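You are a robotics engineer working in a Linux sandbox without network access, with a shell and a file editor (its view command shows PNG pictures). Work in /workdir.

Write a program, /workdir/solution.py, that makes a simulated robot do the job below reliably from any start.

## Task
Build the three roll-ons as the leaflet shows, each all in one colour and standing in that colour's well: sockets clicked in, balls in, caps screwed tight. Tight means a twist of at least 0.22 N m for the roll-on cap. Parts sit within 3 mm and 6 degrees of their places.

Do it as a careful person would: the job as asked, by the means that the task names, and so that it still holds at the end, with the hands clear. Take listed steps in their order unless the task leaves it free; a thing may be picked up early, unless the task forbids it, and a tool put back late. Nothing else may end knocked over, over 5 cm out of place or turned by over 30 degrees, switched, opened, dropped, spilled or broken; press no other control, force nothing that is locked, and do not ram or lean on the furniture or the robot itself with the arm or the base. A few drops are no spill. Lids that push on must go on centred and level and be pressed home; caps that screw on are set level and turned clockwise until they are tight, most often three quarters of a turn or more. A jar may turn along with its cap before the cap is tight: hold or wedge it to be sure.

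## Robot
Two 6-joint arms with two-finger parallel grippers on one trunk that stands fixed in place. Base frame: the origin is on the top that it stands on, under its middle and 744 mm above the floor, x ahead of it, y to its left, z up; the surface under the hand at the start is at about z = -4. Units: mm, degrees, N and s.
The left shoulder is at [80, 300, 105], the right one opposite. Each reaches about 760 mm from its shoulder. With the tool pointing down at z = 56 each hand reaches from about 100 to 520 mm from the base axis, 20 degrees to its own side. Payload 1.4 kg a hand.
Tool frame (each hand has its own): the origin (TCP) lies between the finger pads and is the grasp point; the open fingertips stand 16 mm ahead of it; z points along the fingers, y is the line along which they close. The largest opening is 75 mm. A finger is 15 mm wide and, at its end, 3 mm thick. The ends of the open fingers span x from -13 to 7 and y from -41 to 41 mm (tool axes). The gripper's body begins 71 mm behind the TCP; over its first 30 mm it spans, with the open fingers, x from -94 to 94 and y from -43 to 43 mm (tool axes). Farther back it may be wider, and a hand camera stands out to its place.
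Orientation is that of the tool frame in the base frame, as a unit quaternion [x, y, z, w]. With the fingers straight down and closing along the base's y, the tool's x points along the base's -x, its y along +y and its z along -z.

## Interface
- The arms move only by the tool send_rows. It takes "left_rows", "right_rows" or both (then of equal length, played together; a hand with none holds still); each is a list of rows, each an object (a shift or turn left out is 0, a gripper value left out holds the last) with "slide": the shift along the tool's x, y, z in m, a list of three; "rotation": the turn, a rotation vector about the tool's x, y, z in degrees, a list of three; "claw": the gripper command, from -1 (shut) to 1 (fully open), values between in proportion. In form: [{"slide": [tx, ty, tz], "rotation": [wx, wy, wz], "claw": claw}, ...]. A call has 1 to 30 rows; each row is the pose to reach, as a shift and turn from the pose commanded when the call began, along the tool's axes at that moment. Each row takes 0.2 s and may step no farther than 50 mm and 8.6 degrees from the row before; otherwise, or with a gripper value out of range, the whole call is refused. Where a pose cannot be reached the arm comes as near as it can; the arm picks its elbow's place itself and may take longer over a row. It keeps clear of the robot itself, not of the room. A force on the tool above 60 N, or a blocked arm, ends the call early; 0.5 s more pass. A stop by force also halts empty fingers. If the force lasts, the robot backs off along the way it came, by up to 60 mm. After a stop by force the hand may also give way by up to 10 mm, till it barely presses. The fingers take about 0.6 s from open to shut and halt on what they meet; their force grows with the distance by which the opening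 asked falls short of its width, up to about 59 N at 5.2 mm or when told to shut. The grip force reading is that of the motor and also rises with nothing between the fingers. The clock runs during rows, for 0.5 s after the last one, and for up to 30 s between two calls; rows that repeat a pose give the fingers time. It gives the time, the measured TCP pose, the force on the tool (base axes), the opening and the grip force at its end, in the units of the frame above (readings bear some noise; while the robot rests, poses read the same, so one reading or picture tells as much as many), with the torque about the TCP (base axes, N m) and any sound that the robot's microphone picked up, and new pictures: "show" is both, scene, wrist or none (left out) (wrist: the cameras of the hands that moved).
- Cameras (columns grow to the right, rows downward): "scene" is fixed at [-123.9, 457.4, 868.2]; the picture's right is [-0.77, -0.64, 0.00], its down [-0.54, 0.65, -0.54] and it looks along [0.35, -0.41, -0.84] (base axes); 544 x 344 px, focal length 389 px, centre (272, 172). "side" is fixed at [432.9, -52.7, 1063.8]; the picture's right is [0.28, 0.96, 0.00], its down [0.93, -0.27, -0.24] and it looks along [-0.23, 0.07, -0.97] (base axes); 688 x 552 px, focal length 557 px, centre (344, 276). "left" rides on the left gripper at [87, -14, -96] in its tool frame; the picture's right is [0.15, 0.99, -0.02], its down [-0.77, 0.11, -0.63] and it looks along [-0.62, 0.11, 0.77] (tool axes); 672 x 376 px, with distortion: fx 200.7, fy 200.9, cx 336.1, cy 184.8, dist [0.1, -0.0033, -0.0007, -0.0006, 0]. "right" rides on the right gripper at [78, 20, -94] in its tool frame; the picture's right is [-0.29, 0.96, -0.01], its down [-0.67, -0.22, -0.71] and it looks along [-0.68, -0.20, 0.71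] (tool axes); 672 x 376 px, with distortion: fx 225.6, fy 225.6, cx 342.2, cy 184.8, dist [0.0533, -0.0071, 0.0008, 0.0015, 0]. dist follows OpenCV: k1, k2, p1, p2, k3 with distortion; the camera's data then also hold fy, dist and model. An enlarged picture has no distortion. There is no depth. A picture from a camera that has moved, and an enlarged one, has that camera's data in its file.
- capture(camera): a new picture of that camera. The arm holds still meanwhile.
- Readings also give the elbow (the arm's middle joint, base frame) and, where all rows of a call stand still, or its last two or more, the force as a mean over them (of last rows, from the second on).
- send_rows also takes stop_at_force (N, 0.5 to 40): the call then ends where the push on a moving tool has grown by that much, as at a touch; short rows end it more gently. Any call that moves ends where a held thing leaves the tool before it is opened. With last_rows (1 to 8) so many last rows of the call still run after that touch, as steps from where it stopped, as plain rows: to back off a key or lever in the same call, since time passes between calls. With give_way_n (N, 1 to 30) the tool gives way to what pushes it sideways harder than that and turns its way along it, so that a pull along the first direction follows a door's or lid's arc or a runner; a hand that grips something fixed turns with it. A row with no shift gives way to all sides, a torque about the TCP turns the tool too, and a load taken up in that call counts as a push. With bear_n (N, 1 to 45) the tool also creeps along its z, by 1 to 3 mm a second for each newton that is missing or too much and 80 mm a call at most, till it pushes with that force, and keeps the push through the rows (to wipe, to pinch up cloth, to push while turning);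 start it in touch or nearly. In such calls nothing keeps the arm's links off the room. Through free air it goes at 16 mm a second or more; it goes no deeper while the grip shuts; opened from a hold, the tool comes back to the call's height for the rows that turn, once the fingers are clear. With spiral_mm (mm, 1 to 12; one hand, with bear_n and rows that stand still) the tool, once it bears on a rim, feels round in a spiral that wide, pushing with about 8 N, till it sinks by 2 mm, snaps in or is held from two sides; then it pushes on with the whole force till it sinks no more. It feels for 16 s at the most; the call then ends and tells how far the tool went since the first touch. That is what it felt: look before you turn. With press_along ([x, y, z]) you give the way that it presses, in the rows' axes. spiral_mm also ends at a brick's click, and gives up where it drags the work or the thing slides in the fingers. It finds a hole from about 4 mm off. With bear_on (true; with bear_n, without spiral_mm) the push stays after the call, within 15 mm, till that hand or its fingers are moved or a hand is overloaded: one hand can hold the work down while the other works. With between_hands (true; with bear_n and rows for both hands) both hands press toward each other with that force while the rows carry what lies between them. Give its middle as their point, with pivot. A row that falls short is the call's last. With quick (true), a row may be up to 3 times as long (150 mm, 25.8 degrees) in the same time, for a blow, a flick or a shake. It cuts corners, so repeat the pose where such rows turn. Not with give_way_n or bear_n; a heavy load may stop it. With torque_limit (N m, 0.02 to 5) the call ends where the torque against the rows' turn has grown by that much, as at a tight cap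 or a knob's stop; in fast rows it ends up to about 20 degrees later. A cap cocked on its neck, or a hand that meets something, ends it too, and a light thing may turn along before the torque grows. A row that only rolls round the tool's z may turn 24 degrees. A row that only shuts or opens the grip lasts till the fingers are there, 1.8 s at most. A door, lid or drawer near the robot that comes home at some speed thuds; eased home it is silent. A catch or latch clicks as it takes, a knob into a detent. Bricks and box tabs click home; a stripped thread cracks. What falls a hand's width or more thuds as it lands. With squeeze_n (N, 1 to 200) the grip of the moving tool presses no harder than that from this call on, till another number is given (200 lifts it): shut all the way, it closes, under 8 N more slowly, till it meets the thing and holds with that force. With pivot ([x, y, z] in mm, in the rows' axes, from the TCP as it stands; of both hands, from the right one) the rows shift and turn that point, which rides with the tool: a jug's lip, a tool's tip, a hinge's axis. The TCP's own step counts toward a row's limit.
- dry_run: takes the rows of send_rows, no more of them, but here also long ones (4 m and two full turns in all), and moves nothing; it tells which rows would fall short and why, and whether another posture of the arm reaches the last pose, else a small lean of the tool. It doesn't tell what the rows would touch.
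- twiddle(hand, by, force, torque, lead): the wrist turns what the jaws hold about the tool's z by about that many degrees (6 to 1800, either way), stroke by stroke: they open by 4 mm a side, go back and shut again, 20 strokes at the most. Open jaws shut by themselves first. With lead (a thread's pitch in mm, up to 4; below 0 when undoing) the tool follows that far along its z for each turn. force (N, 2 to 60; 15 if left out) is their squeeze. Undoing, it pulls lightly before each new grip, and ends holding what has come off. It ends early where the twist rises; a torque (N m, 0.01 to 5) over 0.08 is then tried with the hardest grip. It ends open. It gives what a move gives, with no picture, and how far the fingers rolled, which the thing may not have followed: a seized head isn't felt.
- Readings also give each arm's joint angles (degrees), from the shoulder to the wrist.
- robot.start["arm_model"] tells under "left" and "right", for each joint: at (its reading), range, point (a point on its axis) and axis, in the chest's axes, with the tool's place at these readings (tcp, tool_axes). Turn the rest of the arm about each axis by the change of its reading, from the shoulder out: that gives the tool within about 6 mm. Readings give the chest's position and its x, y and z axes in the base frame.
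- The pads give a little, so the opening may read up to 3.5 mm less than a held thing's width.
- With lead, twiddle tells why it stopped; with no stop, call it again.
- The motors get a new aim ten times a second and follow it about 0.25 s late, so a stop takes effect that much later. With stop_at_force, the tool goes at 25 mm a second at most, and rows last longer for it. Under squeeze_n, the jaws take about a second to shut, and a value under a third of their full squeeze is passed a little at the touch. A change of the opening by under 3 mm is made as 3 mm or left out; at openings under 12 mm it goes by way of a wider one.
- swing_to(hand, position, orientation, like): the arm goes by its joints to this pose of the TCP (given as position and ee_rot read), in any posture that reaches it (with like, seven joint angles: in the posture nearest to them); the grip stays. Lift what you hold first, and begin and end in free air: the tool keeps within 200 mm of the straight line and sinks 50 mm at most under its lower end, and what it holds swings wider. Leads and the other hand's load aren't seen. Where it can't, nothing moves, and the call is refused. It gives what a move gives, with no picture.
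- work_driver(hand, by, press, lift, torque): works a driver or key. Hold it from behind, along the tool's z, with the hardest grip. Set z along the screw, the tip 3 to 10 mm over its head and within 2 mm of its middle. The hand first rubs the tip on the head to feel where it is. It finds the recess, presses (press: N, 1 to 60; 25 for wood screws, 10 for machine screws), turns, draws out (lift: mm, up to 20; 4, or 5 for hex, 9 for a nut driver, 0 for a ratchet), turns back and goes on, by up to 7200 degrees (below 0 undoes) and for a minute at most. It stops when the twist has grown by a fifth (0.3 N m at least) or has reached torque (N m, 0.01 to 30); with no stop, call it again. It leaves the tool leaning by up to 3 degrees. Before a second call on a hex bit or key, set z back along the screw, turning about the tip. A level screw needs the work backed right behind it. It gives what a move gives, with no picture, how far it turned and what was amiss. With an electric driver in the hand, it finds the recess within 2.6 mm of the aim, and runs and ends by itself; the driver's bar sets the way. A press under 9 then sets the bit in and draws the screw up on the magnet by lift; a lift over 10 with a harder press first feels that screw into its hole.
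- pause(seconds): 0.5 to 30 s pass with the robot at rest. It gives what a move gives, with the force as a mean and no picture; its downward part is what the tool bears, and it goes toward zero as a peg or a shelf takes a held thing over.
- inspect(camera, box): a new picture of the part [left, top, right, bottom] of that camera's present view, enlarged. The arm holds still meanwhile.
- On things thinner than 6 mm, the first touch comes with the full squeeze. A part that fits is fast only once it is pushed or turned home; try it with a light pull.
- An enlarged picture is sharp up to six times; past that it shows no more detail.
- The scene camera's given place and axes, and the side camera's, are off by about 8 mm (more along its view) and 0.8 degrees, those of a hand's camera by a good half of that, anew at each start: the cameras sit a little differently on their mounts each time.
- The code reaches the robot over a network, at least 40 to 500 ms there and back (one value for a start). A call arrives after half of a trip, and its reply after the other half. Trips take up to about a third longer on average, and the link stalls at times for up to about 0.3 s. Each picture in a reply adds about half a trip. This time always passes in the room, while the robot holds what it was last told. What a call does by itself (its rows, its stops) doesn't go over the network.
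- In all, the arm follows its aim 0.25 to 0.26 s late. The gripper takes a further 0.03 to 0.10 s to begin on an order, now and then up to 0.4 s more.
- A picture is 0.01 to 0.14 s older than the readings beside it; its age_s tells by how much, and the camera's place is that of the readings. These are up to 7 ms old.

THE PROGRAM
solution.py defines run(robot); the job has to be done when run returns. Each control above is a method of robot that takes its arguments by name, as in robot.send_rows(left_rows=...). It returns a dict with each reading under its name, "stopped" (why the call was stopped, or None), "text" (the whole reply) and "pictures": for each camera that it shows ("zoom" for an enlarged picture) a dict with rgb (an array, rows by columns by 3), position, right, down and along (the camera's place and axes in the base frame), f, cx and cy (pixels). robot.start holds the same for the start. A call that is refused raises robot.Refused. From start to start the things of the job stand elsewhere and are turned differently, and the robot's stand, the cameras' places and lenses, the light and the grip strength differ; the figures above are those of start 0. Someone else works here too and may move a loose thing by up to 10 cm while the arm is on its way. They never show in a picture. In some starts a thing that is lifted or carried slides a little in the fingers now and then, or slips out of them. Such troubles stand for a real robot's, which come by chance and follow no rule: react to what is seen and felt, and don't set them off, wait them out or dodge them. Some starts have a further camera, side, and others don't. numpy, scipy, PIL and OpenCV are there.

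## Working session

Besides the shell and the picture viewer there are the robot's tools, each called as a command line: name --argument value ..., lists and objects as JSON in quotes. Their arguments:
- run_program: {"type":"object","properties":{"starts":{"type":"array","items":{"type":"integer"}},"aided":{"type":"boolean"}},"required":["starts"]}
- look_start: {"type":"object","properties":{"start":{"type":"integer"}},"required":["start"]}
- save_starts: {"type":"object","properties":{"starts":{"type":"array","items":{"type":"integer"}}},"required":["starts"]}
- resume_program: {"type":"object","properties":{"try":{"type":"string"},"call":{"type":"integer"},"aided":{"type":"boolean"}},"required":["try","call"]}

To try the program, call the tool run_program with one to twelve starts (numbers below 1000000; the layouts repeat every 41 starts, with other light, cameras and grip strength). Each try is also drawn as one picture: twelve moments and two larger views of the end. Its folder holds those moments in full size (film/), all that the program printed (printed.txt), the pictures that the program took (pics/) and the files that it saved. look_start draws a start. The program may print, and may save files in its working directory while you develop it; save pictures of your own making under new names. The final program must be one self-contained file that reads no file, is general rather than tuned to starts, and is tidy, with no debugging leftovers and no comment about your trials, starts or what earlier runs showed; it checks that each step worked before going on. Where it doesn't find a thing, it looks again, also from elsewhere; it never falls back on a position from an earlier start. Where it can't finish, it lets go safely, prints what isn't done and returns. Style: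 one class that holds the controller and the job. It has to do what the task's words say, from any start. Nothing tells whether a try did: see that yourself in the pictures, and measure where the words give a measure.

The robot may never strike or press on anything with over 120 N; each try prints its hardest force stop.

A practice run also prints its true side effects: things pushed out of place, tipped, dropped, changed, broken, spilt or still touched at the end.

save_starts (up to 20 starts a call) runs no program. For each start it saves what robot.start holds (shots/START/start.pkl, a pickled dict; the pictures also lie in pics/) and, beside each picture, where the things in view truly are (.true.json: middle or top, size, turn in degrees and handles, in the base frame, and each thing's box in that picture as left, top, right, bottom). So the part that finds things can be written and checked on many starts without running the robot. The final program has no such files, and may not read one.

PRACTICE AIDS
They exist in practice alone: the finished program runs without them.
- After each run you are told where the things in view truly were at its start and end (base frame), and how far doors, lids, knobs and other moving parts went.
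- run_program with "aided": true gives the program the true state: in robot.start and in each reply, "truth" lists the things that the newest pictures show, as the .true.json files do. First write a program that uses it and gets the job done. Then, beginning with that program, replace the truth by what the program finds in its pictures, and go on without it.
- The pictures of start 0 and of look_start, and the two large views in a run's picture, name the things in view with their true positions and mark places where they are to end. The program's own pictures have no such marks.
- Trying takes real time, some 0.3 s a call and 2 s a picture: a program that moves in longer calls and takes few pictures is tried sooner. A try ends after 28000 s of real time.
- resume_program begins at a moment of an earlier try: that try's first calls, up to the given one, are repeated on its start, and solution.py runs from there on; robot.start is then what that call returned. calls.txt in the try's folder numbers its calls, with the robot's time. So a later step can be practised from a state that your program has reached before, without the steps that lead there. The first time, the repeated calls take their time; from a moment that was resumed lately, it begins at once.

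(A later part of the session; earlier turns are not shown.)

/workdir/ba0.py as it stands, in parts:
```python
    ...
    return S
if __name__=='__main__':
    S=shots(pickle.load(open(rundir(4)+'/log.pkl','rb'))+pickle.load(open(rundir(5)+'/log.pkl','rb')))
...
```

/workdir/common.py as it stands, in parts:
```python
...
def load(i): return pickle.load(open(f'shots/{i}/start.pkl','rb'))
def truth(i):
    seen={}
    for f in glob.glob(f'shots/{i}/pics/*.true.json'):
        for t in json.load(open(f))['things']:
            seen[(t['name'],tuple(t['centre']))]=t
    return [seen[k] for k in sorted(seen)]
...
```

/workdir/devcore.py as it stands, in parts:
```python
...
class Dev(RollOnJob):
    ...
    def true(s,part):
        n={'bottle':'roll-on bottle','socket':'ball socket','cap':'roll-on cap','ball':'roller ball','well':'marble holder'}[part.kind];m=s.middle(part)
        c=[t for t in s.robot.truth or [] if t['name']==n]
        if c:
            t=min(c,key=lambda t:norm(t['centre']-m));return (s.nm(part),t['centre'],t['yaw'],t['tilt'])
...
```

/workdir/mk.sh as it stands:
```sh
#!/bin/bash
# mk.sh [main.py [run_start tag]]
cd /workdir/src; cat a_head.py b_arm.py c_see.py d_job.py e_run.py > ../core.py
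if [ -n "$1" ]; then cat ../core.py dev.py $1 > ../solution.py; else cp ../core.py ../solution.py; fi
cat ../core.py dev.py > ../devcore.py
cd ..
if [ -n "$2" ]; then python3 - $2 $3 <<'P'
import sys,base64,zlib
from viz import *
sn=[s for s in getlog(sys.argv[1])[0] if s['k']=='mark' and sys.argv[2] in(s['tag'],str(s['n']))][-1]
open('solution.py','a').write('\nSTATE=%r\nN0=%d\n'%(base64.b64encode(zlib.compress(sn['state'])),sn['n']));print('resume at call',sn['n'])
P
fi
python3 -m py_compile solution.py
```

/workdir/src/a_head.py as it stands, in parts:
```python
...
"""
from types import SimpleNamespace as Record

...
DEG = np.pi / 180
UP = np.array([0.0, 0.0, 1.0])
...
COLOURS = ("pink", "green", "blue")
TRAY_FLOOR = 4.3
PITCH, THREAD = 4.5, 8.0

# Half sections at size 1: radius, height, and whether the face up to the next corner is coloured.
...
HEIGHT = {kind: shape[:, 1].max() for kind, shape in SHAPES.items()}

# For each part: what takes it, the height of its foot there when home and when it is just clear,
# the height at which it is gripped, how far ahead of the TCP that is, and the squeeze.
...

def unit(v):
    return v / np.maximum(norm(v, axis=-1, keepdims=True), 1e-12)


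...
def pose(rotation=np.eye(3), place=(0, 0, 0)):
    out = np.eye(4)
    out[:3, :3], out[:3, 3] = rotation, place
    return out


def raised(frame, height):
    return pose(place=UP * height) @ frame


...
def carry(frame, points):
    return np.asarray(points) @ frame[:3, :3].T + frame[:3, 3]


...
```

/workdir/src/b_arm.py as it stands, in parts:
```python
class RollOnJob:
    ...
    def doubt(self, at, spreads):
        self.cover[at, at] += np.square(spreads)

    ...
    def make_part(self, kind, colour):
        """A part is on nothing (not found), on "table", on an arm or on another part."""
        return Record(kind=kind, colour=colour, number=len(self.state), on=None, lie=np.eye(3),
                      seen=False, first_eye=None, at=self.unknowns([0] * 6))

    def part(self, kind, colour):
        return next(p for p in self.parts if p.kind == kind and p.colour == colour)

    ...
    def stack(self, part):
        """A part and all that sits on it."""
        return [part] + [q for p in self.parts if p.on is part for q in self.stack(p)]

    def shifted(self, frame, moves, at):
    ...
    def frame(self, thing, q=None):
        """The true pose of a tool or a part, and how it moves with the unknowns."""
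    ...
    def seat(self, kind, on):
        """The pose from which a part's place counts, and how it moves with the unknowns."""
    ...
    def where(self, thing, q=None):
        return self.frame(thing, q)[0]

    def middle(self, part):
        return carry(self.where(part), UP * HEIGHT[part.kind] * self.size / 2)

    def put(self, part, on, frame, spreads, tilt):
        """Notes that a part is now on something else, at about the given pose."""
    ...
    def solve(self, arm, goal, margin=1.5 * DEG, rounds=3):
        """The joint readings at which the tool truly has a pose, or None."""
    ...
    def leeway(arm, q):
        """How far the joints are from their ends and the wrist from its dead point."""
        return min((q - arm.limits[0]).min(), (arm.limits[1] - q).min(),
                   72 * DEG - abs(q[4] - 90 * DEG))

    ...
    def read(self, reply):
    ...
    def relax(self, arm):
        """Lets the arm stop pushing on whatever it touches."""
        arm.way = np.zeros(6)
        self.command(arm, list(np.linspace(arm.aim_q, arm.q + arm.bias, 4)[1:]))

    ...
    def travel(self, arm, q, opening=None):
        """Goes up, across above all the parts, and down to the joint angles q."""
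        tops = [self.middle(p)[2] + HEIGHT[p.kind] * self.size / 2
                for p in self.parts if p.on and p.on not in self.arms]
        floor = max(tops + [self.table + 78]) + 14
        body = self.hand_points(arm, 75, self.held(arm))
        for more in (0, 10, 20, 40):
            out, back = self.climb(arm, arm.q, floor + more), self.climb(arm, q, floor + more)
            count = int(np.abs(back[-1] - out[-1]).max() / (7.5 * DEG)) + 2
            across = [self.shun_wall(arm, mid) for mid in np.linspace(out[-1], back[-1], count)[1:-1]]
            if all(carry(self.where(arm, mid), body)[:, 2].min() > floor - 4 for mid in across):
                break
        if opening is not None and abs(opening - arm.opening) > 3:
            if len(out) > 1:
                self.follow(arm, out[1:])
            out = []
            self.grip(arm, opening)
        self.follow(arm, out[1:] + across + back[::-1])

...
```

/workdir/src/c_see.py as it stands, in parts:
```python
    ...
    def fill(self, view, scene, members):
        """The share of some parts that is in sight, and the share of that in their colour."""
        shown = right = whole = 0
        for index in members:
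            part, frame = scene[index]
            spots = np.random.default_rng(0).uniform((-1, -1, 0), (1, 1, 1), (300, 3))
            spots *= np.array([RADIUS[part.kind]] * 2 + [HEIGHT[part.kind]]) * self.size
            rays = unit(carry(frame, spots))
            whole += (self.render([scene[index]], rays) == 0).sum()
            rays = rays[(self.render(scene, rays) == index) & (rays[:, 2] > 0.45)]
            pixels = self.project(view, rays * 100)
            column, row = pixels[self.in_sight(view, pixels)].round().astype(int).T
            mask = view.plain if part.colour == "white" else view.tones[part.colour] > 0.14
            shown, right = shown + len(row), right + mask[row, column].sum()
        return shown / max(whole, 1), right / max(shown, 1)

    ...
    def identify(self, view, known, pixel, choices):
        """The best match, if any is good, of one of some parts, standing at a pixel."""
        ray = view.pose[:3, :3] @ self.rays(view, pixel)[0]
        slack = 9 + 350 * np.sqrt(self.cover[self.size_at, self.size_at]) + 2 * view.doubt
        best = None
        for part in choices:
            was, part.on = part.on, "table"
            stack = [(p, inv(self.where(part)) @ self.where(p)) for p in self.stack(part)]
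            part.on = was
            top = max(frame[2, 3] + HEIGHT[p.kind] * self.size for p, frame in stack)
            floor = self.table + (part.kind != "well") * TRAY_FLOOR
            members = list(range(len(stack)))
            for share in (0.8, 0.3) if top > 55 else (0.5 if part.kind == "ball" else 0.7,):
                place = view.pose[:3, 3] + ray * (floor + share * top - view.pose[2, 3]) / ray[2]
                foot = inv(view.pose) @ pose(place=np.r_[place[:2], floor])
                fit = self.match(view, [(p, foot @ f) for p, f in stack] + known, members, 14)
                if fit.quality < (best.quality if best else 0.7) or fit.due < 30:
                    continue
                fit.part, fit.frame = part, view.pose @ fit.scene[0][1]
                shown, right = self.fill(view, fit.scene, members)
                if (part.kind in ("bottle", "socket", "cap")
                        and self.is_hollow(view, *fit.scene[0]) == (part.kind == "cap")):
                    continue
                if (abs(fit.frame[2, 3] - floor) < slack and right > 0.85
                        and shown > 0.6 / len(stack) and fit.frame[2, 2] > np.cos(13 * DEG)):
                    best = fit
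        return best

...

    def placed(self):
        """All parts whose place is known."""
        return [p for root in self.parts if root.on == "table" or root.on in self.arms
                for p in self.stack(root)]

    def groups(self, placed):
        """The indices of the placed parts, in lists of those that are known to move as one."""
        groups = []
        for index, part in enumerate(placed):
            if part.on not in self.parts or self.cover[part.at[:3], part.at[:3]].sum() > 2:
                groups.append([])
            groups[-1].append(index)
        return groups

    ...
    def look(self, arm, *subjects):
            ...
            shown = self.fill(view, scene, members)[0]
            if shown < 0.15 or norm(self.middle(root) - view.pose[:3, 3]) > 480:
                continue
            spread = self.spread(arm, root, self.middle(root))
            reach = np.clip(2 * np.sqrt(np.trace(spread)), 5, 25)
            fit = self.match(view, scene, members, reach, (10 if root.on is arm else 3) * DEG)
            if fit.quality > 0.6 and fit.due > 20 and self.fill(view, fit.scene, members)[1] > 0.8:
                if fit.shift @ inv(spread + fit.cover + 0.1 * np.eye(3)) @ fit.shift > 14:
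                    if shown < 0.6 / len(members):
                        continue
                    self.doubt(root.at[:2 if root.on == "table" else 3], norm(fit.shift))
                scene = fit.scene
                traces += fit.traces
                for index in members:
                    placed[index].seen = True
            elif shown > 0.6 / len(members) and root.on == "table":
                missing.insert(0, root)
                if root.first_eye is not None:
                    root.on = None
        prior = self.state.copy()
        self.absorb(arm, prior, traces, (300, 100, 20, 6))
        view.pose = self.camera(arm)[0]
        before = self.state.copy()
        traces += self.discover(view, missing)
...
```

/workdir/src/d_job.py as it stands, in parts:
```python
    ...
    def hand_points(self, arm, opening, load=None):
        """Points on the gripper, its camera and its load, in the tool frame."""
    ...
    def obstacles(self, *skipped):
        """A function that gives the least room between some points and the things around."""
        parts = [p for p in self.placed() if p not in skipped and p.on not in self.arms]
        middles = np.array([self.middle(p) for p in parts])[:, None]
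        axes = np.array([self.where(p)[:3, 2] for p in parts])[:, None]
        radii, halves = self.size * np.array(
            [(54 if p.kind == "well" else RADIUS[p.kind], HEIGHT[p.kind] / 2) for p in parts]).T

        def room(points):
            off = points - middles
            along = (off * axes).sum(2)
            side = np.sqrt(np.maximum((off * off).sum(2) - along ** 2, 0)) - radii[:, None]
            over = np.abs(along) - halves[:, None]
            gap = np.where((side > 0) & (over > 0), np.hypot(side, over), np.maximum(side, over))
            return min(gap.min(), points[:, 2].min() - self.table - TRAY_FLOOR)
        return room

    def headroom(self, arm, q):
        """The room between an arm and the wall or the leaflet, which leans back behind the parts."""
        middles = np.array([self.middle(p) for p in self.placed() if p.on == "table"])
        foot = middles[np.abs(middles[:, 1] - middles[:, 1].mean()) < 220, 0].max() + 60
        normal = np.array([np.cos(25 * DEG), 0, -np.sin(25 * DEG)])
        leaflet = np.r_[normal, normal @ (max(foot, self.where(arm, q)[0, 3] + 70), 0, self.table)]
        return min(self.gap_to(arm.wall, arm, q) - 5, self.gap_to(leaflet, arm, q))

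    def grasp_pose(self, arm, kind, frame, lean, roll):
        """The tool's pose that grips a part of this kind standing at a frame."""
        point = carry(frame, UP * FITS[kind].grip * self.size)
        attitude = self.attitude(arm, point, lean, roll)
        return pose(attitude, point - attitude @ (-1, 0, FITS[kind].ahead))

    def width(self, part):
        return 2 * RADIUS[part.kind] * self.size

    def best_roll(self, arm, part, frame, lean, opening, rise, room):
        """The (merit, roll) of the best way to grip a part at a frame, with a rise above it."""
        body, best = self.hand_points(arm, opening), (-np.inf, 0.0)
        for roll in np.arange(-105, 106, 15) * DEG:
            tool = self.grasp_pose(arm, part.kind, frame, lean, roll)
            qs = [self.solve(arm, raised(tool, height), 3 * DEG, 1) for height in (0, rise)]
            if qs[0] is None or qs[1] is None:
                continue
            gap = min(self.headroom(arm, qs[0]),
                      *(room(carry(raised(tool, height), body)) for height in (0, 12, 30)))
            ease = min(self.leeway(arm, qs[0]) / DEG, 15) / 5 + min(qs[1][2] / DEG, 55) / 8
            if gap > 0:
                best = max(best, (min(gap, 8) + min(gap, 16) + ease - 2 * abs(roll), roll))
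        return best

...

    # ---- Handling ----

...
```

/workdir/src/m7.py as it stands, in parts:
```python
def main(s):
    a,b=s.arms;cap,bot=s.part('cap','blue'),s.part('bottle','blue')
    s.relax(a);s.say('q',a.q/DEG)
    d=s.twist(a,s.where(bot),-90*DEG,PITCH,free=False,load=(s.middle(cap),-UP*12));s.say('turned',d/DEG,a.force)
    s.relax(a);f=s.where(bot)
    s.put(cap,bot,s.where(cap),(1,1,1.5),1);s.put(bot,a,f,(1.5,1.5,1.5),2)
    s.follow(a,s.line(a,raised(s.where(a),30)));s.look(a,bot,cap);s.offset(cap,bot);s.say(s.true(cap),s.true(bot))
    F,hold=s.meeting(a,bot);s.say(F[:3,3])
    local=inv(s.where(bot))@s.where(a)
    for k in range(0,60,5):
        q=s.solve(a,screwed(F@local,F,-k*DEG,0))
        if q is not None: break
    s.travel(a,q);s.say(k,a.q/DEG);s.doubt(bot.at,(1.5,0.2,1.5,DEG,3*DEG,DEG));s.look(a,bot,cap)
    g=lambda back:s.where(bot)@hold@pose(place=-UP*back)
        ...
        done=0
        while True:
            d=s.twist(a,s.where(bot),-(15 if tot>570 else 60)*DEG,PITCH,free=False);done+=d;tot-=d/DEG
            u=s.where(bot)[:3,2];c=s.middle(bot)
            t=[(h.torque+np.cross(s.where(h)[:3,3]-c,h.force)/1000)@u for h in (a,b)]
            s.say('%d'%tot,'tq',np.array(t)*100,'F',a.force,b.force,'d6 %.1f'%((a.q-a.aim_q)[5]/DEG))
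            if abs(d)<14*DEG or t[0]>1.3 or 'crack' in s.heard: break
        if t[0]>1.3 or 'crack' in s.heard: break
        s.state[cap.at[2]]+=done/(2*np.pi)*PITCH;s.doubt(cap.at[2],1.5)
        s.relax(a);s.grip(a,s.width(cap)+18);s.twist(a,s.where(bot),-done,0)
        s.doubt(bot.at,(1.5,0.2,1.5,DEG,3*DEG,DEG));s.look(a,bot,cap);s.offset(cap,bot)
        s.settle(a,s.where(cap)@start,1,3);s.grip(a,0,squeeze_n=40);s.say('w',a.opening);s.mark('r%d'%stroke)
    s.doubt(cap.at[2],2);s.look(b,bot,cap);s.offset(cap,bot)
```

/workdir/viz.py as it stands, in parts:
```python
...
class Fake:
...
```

View /workdir/tmp/a.png

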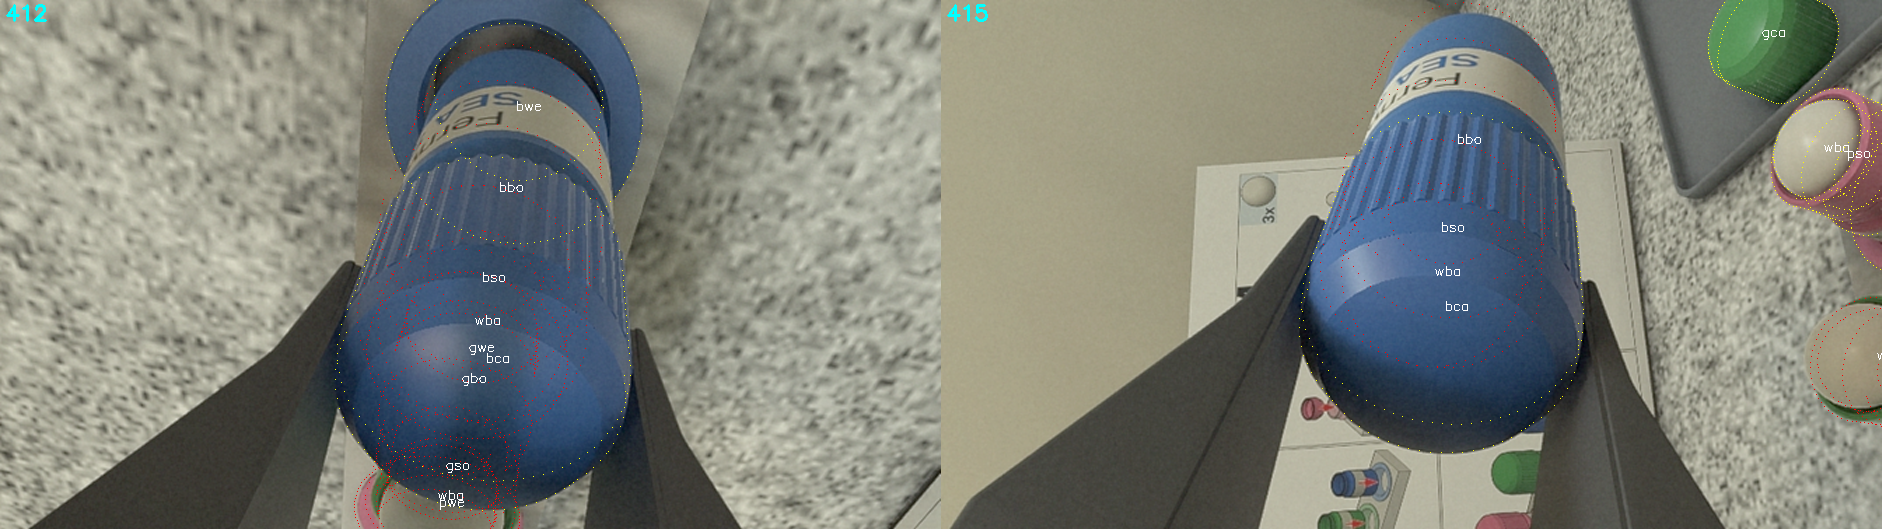

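```bash
cd /workdir && cp -r src tmp/src_v1 && python3 - <<'E'
p='src/a_head.py';s=open(p).read()
a=s.index("# For each part: what takes it");b=s.index("def unit(")
s=s[:a]+'''# For each part: what takes it; the height of its foot there when home, when loosely set and when
# just clear; the height at which it is gripped, how far ahead of the TCP that is, and the squeeze;
# the hardest push and the turn that start it home.
FITS = {
    "bottle": Record(on="well", seat=8.8, rest=8.8, mouth=29.0, grip=43.0, ahead=4.0, squeeze=30,
                     push=0, sweep=0),
    "socket": Record(on="bottle", seat=61.3, rest=67.0, mouth=69.4, grip=19.0, ahead=9.0,
                     squeeze=55, push=54, sweep=0),
    "ball": Record(on="socket", seat=5.0, rest=11.2, mouth=25.0, grip=17.0, ahead=10.0, squeeze=20,
                   push=0, sweep=0),
    "cap": Record(on="bottle", seat=57.0, rest=65.0, mouth=87.0, grip=29.0, ahead=4.0, squeeze=40,
                  push=12, sweep=90 * DEG),
}


'''+s[b:]
s=s.replace("PITCH, THREAD = 4.5, 8.0\n","PITCH = 4.5\nROLLS = np.arange(105, -106, -15) * DEG\n")
open(p,'w').write(s)

p='src/b_arm.py';s=open(p).read()
s=s.replace('''        tops = [self.middle(p)[2] + HEIGHT[p.kind] * self.size / 2
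                for p in self.parts if p.on and p.on not in self.arms]
''','''        tops = [self.middle(p)[2] + HEIGHT[p.kind] * self.size / 2 for p in self.placed("table")]
''')
s=s.replace("seen=False, first_eye=None,","seen=False, home=False, first_eye=None,")
s=s.replace('''        """A part and all that sits on it."""
        return [part] + [q for p in self.parts if p.on is part for q in self.stack(p)]
''','''        """A part and all that sits on it, but for what a cap covers."""
        above = [p for p in self.parts if p.on is part]
        return [part] + (self.stack(above[-1]) if above else [])

    def placed(self, *bases):
        """The parts on the table and in the hands, or on some of these."""
        return [p for root in self.parts if root.on in (bases or ("table", *self.arms))
                for p in self.stack(root)]
''')
open(p,'w').write(s)

p='src/c_see.py';s=open(p).read()
a=s.index("    def placed(self)");b=s.index("    def groups(")
s=s[:a]+s[b:]
s=s.replace('''        """The share of some parts that is in sight, and the share of that in their colour."""
        shown = right = whole = 0
''','''        """The largest share in sight of any of some parts, and how much is in their colour."""
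        share = shown = right = 0
''').replace("whole += (self.render","whole = (self.render").replace('''        return shown / max(whole, 1), right / max(shown, 1)''','''            share = max(share, len(row) / max(whole, 1))
        return share, right / max(shown, 1)''')
s=s.replace("shown > 0.6 / len(stack)","shown > 0.6").replace("shown < 0.6 / len(members)","shown < 0.55").replace("shown > 0.6 / len(members)","shown > 0.55")
open(p,'w').write(s)

p='src/d_job.py';s=open(p).read()
s=s.replace('''[p for p in self.placed() if p not in skipped and p.on not in self.arms]''','''[p for p in self.placed("table") if p not in skipped]''')
a=s.index("    def best_roll(");b=s.index("    # ---- Handling")
s=s[:a]+'''    def best_roll(self, arm, part, frame, lean, rise, room, push=0, sweep=0):
        """The (merit, roll) of the best grip on a part at a frame. From there the tool must be
        able to rise, to push down and to turn clockwise by a sweep."""
        body, merits = self.hand_points(arm, self.width(part) + 16), np.full(len(ROLLS), -np.inf)
        for index, roll in enumerate(ROLLS):
            tool = self.grasp_pose(arm, part.kind, frame, lean, roll)
            low, high = (self.solve(arm, raised(tool, height), 3 * DEG, 1) for height in (0, rise))
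            if low is None or high is None:
                continue
            aim = low + self.push(arm, low, frame[:3, 3], -UP * push)
            gap = min(self.headroom(arm, low),
                      *(room(carry(raised(tool, height), body)) for height in (0, 12, 30)))
            ease = min(self.leeway(arm, aim) / DEG, 15) / 5 + min(high[2] / DEG, 55) / 8
            if gap > 0 and self.leeway(arm, aim) > DEG:
                merits[index] = min(gap, 8) + min(gap, 16) + ease - 2 * abs(roll)
        count = int(round(sweep / (ROLLS[0] - ROLLS[1]))) + 1
        return max((merits[first:first + count].min(), ROLLS[first])
                   for first in range(len(ROLLS) - count + 1))

    def plan(self, part, target):
        """Chooses the arm, and the lean and roll for taking and for setting a part. An arm that
        can also drive it home is preferred."""
        fit, plans = FITS[part.kind], []
        there, rise = self.seat(part.kind, target)[0], (fit.mouth - fit.seat) * self.size + 6
        goal = self.stack(self.part("bottle", target.colour))
        room = self.obstacles(part, *goal)
        first_room = room if part.on is target else self.obstacles(part)
        for arm, lean in product(self.arms, np.arange(0, 65, 8) * DEG):
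            ways = [(self.best_roll(arm, part, there, lean, rise, room, *needs), needs == (0, 0))
                    for needs in {(0, 0), (fit.push, fit.sweep)}]
            merit, roll, loose = max((merit - 12 * loose, roll, loose) for (merit, roll), loose in ways)
            if merit == -np.inf:
                continue
            for first in np.array([0, 15, 30, 45]) * DEG if part.kind == "ball" else (lean,):
                take = self.best_roll(arm, part, self.where(part), first, 30, first_room)
                plans.append(Record(merit=take[0] + merit - 7 * (lean + first), arm=arm, loose=loose,
                                    take=(first, take[1]), set_down=(lean, roll)))
        plans = [plan for plan in plans if plan.merit > -np.inf]
        if not plans:
            raise RuntimeError("no arm reaches both places")
        return max(plans, key=lambda plan: plan.merit)

'''+s[b:]
open(p,'w').write(s)
p='src/a_head.py';s=open(p).read()
s=s.replace("from types import","from itertools import product\nfrom types import");open(p,'w').write(s)
E
./mk.sh m2.py; cat > t7.py <<'E'
from viz import *
import sys,time
def setup(i):
    j=Dev(Fake(load(i)));T=truth(i);h=[t for t in T if t['name']=='marble holder'][0]
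    bo=[t for t in T if t['name']=='roll-on bottle'];s=bo[0]['size'][2]/69.4
    j.state[:]=0;j.state[j.size_at]=s;j.state[j.table_at]=bo[0]['centre'][2]-34.7*s-4.3
    c=np.array(h['centre']);y=h['yaw']*DEG
    for k,p in zip((-1,0,1),j.parts[:3]): j.put(p,'table',pose(place=np.r_[c[:2]+k*80.9*s*np.array([np.cos(y),np.sin(y)]),j.table]),(1,1,1),1)
    for kind,n in {'bottle':'roll-on bottle','socket':'ball socket','cap':'roll-on cap','ball':'roller ball'}.items():
        for p,t in zip([p for p in j.parts if p.kind==kind],[t for t in T if t['name']==n]):
            j.put(p,'table',pose(place=np.r_[t['centre'][:2],j.table+4.3]),(1,1,1),1)
    return j,T
if __name__=='__main__':
  for i in range(int(sys.argv[1]),40,2):
    j,T=setup(i);out=[];t=time.time()
    for kind in FITS:
        ps=[p for p in j.parts if p.kind==kind]
        for p,c in zip(ps,COLOURS):
            tg=j.part(FITS[kind].on,c)
            try:
                if p.on is None: out.append('-')
                else:
                    pl=j.plan(p,tg);out.append('%s%d%s%s'%(pl.arm.name[0],round(pl.set_down[0]/DEG),'L'*(pl.loose and kind in('socket','cap')),'!'*int(pl.merit+12*pl.loose<25)))
            except RuntimeError: out.append('XXX')
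            j.put(p,tg,j.seat(kind,tg)[0],(0,0,0),0)
        out.append('|')
    print(i,*out,[t['centre'][0] for t in T if 'leaflet' in t['name']],'%.0fs'%(time.time()-t))
E
export OMP_NUM_THREADS=1; (python3 t7.py 0 > tmp/o0 & python3 t7.py 1 > tmp/o1; wait); cat tmp/o0 tmp/o1 | sort -n
```

```text
Still running in the background as job /tmp/bash_jobs.1000/c6a61e38f9d6 (pid 3700).
```

```bash
cat /tmp/bash_jobs.1000/c6a61e38f9d6/stdout /tmp/bash_jobs.1000/c6a61e38f9d6/stderr
```

```text
0 l0 l0 l16 | l0 l0 l16 | r8 r16 r16 | r16 r16 r16 | [612.0] 33s
1 l0 l0 l0 | l0 l0 l0 | r32 r16 r8 | l40 r24 r32 | [597.0] 33s
2 l40 l24 r8 | r40 l24 l8 | r8 r8 r16 | r48 r8 r16 | [678.0] 31s
3 l0 r16 l0 | l16 - - | r16 r24 r32 | r16 l8L r32L | [603.0] 27s
4 l0 l0 l8 | l0 l0 l16 | r0 r8 r16 | r8 r8 r16 | [597.0] 40s
5 l16 r0 r8 | l24 l8 l0 | r0 r8 r16 | l32 l24 r16L | [641.0] 34s
6 r8 r0 l16 | l0 l8 l24 | r16 r8 r8 | l16 l16 r8 | [633.0] 37s
7 l0 l0 r0 | l0 l0 l0 | r16 r8 r0 | r24 r32 l0 | [573.0] 42s
8 r0 l0 l0 | l8 l0 l0 | r0 r8 r24 | r8 l32 r24 | [619.0] 37s
9 r0 l0 l0 | l0 l0 l0 | r8 r24 r32 | r8 r24 l8 | [656.0] 39s
10 l0 l0 l16 | l0 l0 l16 | r8 r8 r8 | r16 r8 r8 | [655.0] 37s
11 r8 r16 l8 | l16 l8 l8 | r8 r24 r40 | r16 l24 l16L | [645.0] 31s
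12 r24 l0 l0 | l0 l0 l0 | r32 r16 r8 | r32 l8 r32 | [642.0] 35s
13 r0 l0 r0 | l16 r8 l8 | r8 r0 - | r16 r0L r40 | [598.0] 36s
14 l0 r16 r16 | l0 l0 l0 | r40 r24 r8 | l8 l0 r32 | [654.0] 31s
15 l16 r0 r0 | l8 l0 - | r32 r24 r16 | l8 l24 l24 | [609.0] 39s
16 l0 l0 l0 | l0 l0 l8 | r40 r24 r8 | l48 r24 r24 | [611.0] 33s
17 r0 l0 l0 | l0 l0 l0 | r0 r16 r32 | r16 l8 r32 | [629.0] 38s
18 l0 l0 l0 | l0 l0 l0 | r16 r24 l8 | r16 r24L l32L | [665.0] 37s
19 l16 r16 r16 | l24 l8 l0 | r24 r24 r24 | r24 l32 l32 | [640.0] 30s
20 r0 l0 r40 | l0 l0 l8 | r24 r32 r40 | l16 l8 l24 | [684.0] 32s
21 l32 l24 l16 | l32 l24 l24 | r16 r0 r0 | r16 r32 r0L | [619.0] 33s
22 l8 r24 r40 | l8 l8 l16 | r16 r32 r40 | l16 l16L r48L | [661.0] 28s
23 r0 l8 r0 | l0 l16 r32 | r8 r0 r0 | r8 l16L l32L | [605.0] 38s
24 r0 r0 l0 | l16 l0 l0 | r8 r8 r8 | r8 l32 l32 | [609.0] 46s
25 l0 l0 r0 | l0 l0 l8 | l0 r32 r16 | l0 r32 r32 | [600.0] 39s
26 l0 l0 l32 | l0 l0 l0 | r16 r32 r48 | l0 r32L r48L | [] 33s
27 r16 r0 l0 | l0 l0 l0 | r24 r8 r0 | r24 l8 l8 | [624.0] 45s
28 l0 l8 r24 | l0 l16 l32 | r32 r32 r32 | l8 l32L r40L | [658.0] 28s
29 l0 l0 l24 | l0 l0 l0 | l0 l0 r40 | l0 l24 l40 | [614.0] 30s
30 l0 l0 r0 | l0 l0 l0 | r40 r24 r8 | l0 r32 r32 | [634.0] 34s
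31 l16 l0 l0 | l24 l0 l0 | r16 r16 r16 | r16 r16 l40 | [617.0] 37s
32 r0 l0 r0 | l24 l8 l0 | r8 r8 r8 | r8 l24 l32 | [651.0] 42s
33 l0 l0 r0 | l16 l0 l0 | r40 r24 r16 | l24 l32 r40 | [615.0] 32s
34 r0 r8 l0 | l24 l8 l0 | r8 r16 r32 | r16 l24 l24 | [658.0] 32s
35 l0 l0 l8 | l0 l0 l8 | r8 r16 r24 | r8 r16 r16L | [645.0] 40s
36 r0 l0 r16 | l16 l0 l0 | r0 r8 r24 | l16 l24 l48 | [540.0] 40s
37 r40 l0 l8 | l8 l8 l8 | r48 r32 r16 | r48L r32 l8L | [656.0] 33s
38 l16 l0 l0 | l16 l8 l8 | r8 r0 r0 | r8 r0L r32 | [570.0] 41s
39 r0 r0 l0 | r24 l16 l8 | r0 r8 r16 | r0 l32 l32 | [657.0] 38s
```

```bash
cd /workdir && python3 - <<'E'
s=open('src/m7.py').read()
s=s.replace("-90*DEG,PITCH","-40*DEG,PITCH").replace("tot=90","tot=40")
s=s.replace("s.relax(a);f=s.where(bot)\n    s.put(cap,bot,s.where(cap),(1,1,1.5),1);s.put(bot,a,f,(1.5,1.5,1.5),2)","s.relax(a);f=s.where(cap)\n    s.put(bot,a,f@pose(place=-UP*64.5*s.size),(1.5,1.5,1.5),2);s.put(cap,bot,f,(.2,.2,1),.3)")
s=s.replace("s.doubt(cap.at[2],1.5)","s.doubt(cap.at[2],1.)").replace("s.doubt(cap.at[2],2)","s.doubt(cap.at[2],1)")
open('src/m7.py','w').write(s)
E
./mk.sh m7.py 014_5 c_down
```

```text
resume at call 407
```

resume_program --try "014_start5" --call 407 --aided true

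```text
start 5: the program ran to its end; ended at 824 s after 52 calls; force stops 0; side effects: rollons bottle blue is still touched; rollons cap blue is still touched; picture: runs/020_start5/film.png
truly, at the start (base frame, mm): marble holder middle [341.0, -21.0, 13.0], turned 95.0 degrees; roll-on bottle middle [363.0, 214.0, 38.0], turned -3.0 degrees; roller ball middle [312.0, -259.0, 20.0], turned 29.0 degrees; roll-on bottle middle [449.0, -322.0, 38.0], turned -147.0 degrees; roller ball middle [327.0, -335.0, 20.0], turned -22.0 degrees; roll-on bottle middle [449.0, -381.0, 38.0], turned -178.0 degrees; roller ball middle [342.0, -411.0, 20.0], turned -71.0 degrees; ball socket middle [276.0, 207.0, 15.0], turned -83.0 degrees; roll-on cap middle [353.0, 364.0, 27.0], turned 103.0 degrees; ball socket middle [227.0, 366.0, 15.0], turned 126.0 degrees; roll-on cap middle [416.0, -220.0, 27.0], turned 14.0 degrees; ball socket middle [230.0, 300.0, 15.0], turned -88.0 degrees; roll-on cap middle [360.0, 291.0, 27.0], turned -96.0 degrees; parts tray middle [384.0, -324.0, 6.0], turned -79.0 degrees; parts tray middle [307.0, 293.0, 6.0], turned -83.0 degrees; roll-on set leaflet middle [641.0, -36.0, 131.0], turned -85.0 degrees
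truly, at the end (base frame, mm): marble holder middle [341.0, -22.0, 13.0], turned 95.0 degrees; roll-on bottle middle [349.0, -103.0, 42.0], turned -13.0 degrees; roller ball middle [349.0, -103.0, 90.0], turned 56.0 degrees; roll-on bottle middle [342.0, -22.0, 42.0], turned -180.0 degrees; roller ball middle [341.0, -23.0, 96.0], turned 30.0 degrees; roll-on bottle middle [347.0, -46.0, 260.0], turned -5.0 degrees; ball socket middle [349.0, -103.0, 81.0], turned -114.0 degrees; roll-on cap middle [353.0, 364.0, 27.0], turned 103.0 degrees; ball socket middle [342.0, -22.0, 81.0], turned 39.0 degrees; roll-on cap middle [416.0, -220.0, 27.0], turned 14.0 degrees; roll-on cap middle [324.0, -8.0, 272.0], turned 140.0 degrees; roll-on set leaflet middle [641.0, -36.0, 131.0], turned -85.0 degrees; parts tray middle [384.0, -324.0, 6.0], turned -79.0 degrees; parts tray middle [307.0, 293.0, 6.0], turned -83.0 degrees
```

```bash
cd /workdir && cat $(ls -d runs/* | tail -1)/out.txt | cut -c1-220
```

```text
#408 700.4 q [36.9 27.9 73.9 76.7 87.7 39.2]
#409 703.3 turned -40.0 [-1.5 1.6 7.9]
#412 706.7 look l f559 pwe gwe bwe pbo gbo bbo(3) pso gso wba wba bca(2) | [ 0.6 -0.5 1.1] s0.994 0.4s
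#412 706.7  off bca [0. 0. 7.5] tilt 0.9
#412 706.7 ('bca', [336.0, 58.0, 122.0], -55.0, 1) ('bbo', [335.0, 58.0, 69.0], -110.0, 1)
#412 706.7 [360. -80. 234.7]
#413 714.7 0 [ 33.2 -20.9 127.7 -0.1 62.4 91.5]
#414 714.7 look l f528 pwe pbo bbo(3) pso wba gca bca(3) | [-0.4 0.3 -0.4] s0.995 0.3s
#417 723.2 look r f652 gwe bwe gbo bbo gso wba bca | [ 0.3 -0.7 0.1] s0.995 0.3s
#417 723.2  off bca [-3.2 6. 2.2] tilt 71.7
#417 723.2 MARK meet real 60 cpu 1
#420 727.6 look r f404 gwe bwe gbo bbo gso wba bca | [-0.1 -0.5 -0.1] s0.995 0.2s
#420 727.6  off bca [-3.4 6. 2.3] tilt 71.6
#422 732.3 w 45.6 [0.2 0.8 0.3] [ 1.9 -0.8 0.1]
#423 732.3 look r f402 pwe gwe bwe pbo gbo bbo pso gso wba wba bca | [ 0.4 -0.5 -0.1] s0.995 0.4s
#423 732.3  off bca [-3.4 5.9 2.3] tilt 71.7
#423 732.3 MARK held real 78 cpu 2
#424 737.0 100 tq [ 4.1 -7. ] F [-1.1 2. -2.6] [ 0.6 -1.1 0.8] d6 0.4
#425 740.8 160 tq [ 6.7 -3.6] F [ 0.6 -0.5 1.3] [ 1.3 0. -0.3] d6 0.7
#426 744.5 220 tq [ 1.8 -4.6] F [ 2.5 -1.3 1.9] [ 1.2 -0.3 0.7] d6 0.7
#427 747.0 252 tq [ 4.5 -6.7] F [ 0.2 -0.5 0.2] [ 0. -1. 0.1] d6 0.7
#428 748.3 256 tq [ 4.8 -0.5] F [ 1.4 -1.3 2.1] [ 0.1 -0.2 0. ] d6 0.9
#433 762.4 look l f542 pwe pbo bbo pso wba gca bca | [-0.4 0.3 -0.3] s0.996 0.3s
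#433 762.4  off bca [-2.1 3.5 1.4] tilt 72.2
#437 769.0 w 48.4
#437 769.0 MARK r0 real 157 cpu 3
#438 772.7 316 tq [ 1.8 -6.2] F [-1.6 1.4 -1.2] [ 1.5 -0.3 1.2] d6 0.6
#439 776.4 376 tq [ 5.2 -1.6] F [ 1.5 -0.4 0. ] [ 1.9 -0.9 0.8] d6 0.4
#440 780.2 436 tq [ 7.5 -4.7] F [ 2.8 -0.6 1. ] [ 1.9 -0.7 0.1] d6 1.0
#441 782.8 469 tq [ 7.9 -1.8] F [ 2.7 -2.9 2.9] [0.1 0.5 0.6] d6 0.8
#441 782.8 469 tq [ 7.9 -1.8] F [ 2.7 -2.9 2.9] [0.1 0.5 0.6] d6 0.8
#446 796.5 look l f549 pwe pbo bbo pso wba gca bca | [-0.1 0.4 -0.3] s0.996 0.2s
#446 796.5  off bca [-1.1 1.7 0.7] tilt 72.4
#450 803.6 w 48.0
#450 803.6 MARK r1 real 234 cpu 3
#451 807.4 529 tq [ 5.3 -4.8] F [ 1.1 -0.6 0.2] [ 0.7 1.3 -0.5] d6 0.8
#452 811.1 589 tq [ 5.6 -2.6] F [ 2. -1.2 0.7] [ 1.9 0.8 -0.7] d6 0.6
#453 813.1 604 tq [ 4.8 -3.9] F [1.9 0.2 1.5] [ 1.2 0.1 -1. ] d6 1.0
#454 815.0 619 tq [ 4.2 -4.1] F [ 2.6 -0.2 1.2] [ 2.5 0.2 -0.4] d6 0.8
#455 816.9 634 tq [ 2.9 -0.4] F [ 1.5 -0.6 0.7] [1.4 0.1 0.3] d6 1.0
#456 818.8 649 tq [15.5 -7.1] F [ 1.4 -1. 1.9] [0.6 0.5 0.9] d6 1.3
#457 820.8 664 tq [ 20.9 -12.8] F [ 1.3 -1.2 1.3] [0.8 0.6 0.1] d6 1.8
#458 822.7 679 tq [ 153.5 -145.6] F [ 3.1 -4.3 2. ] [ 1.1 2. -1.8] d6 9.4
#459 822.7 look r f405 pwe gwe bwe pbo gbo bbo pso gso wba wba bca | [ 1. -0.3 0.4] s0.996 0.4s
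#459 822.7  off bca [-0.2 0.1 0.1] tilt 74.2
#459 822.7 MARK end real 291 cpu 4
```

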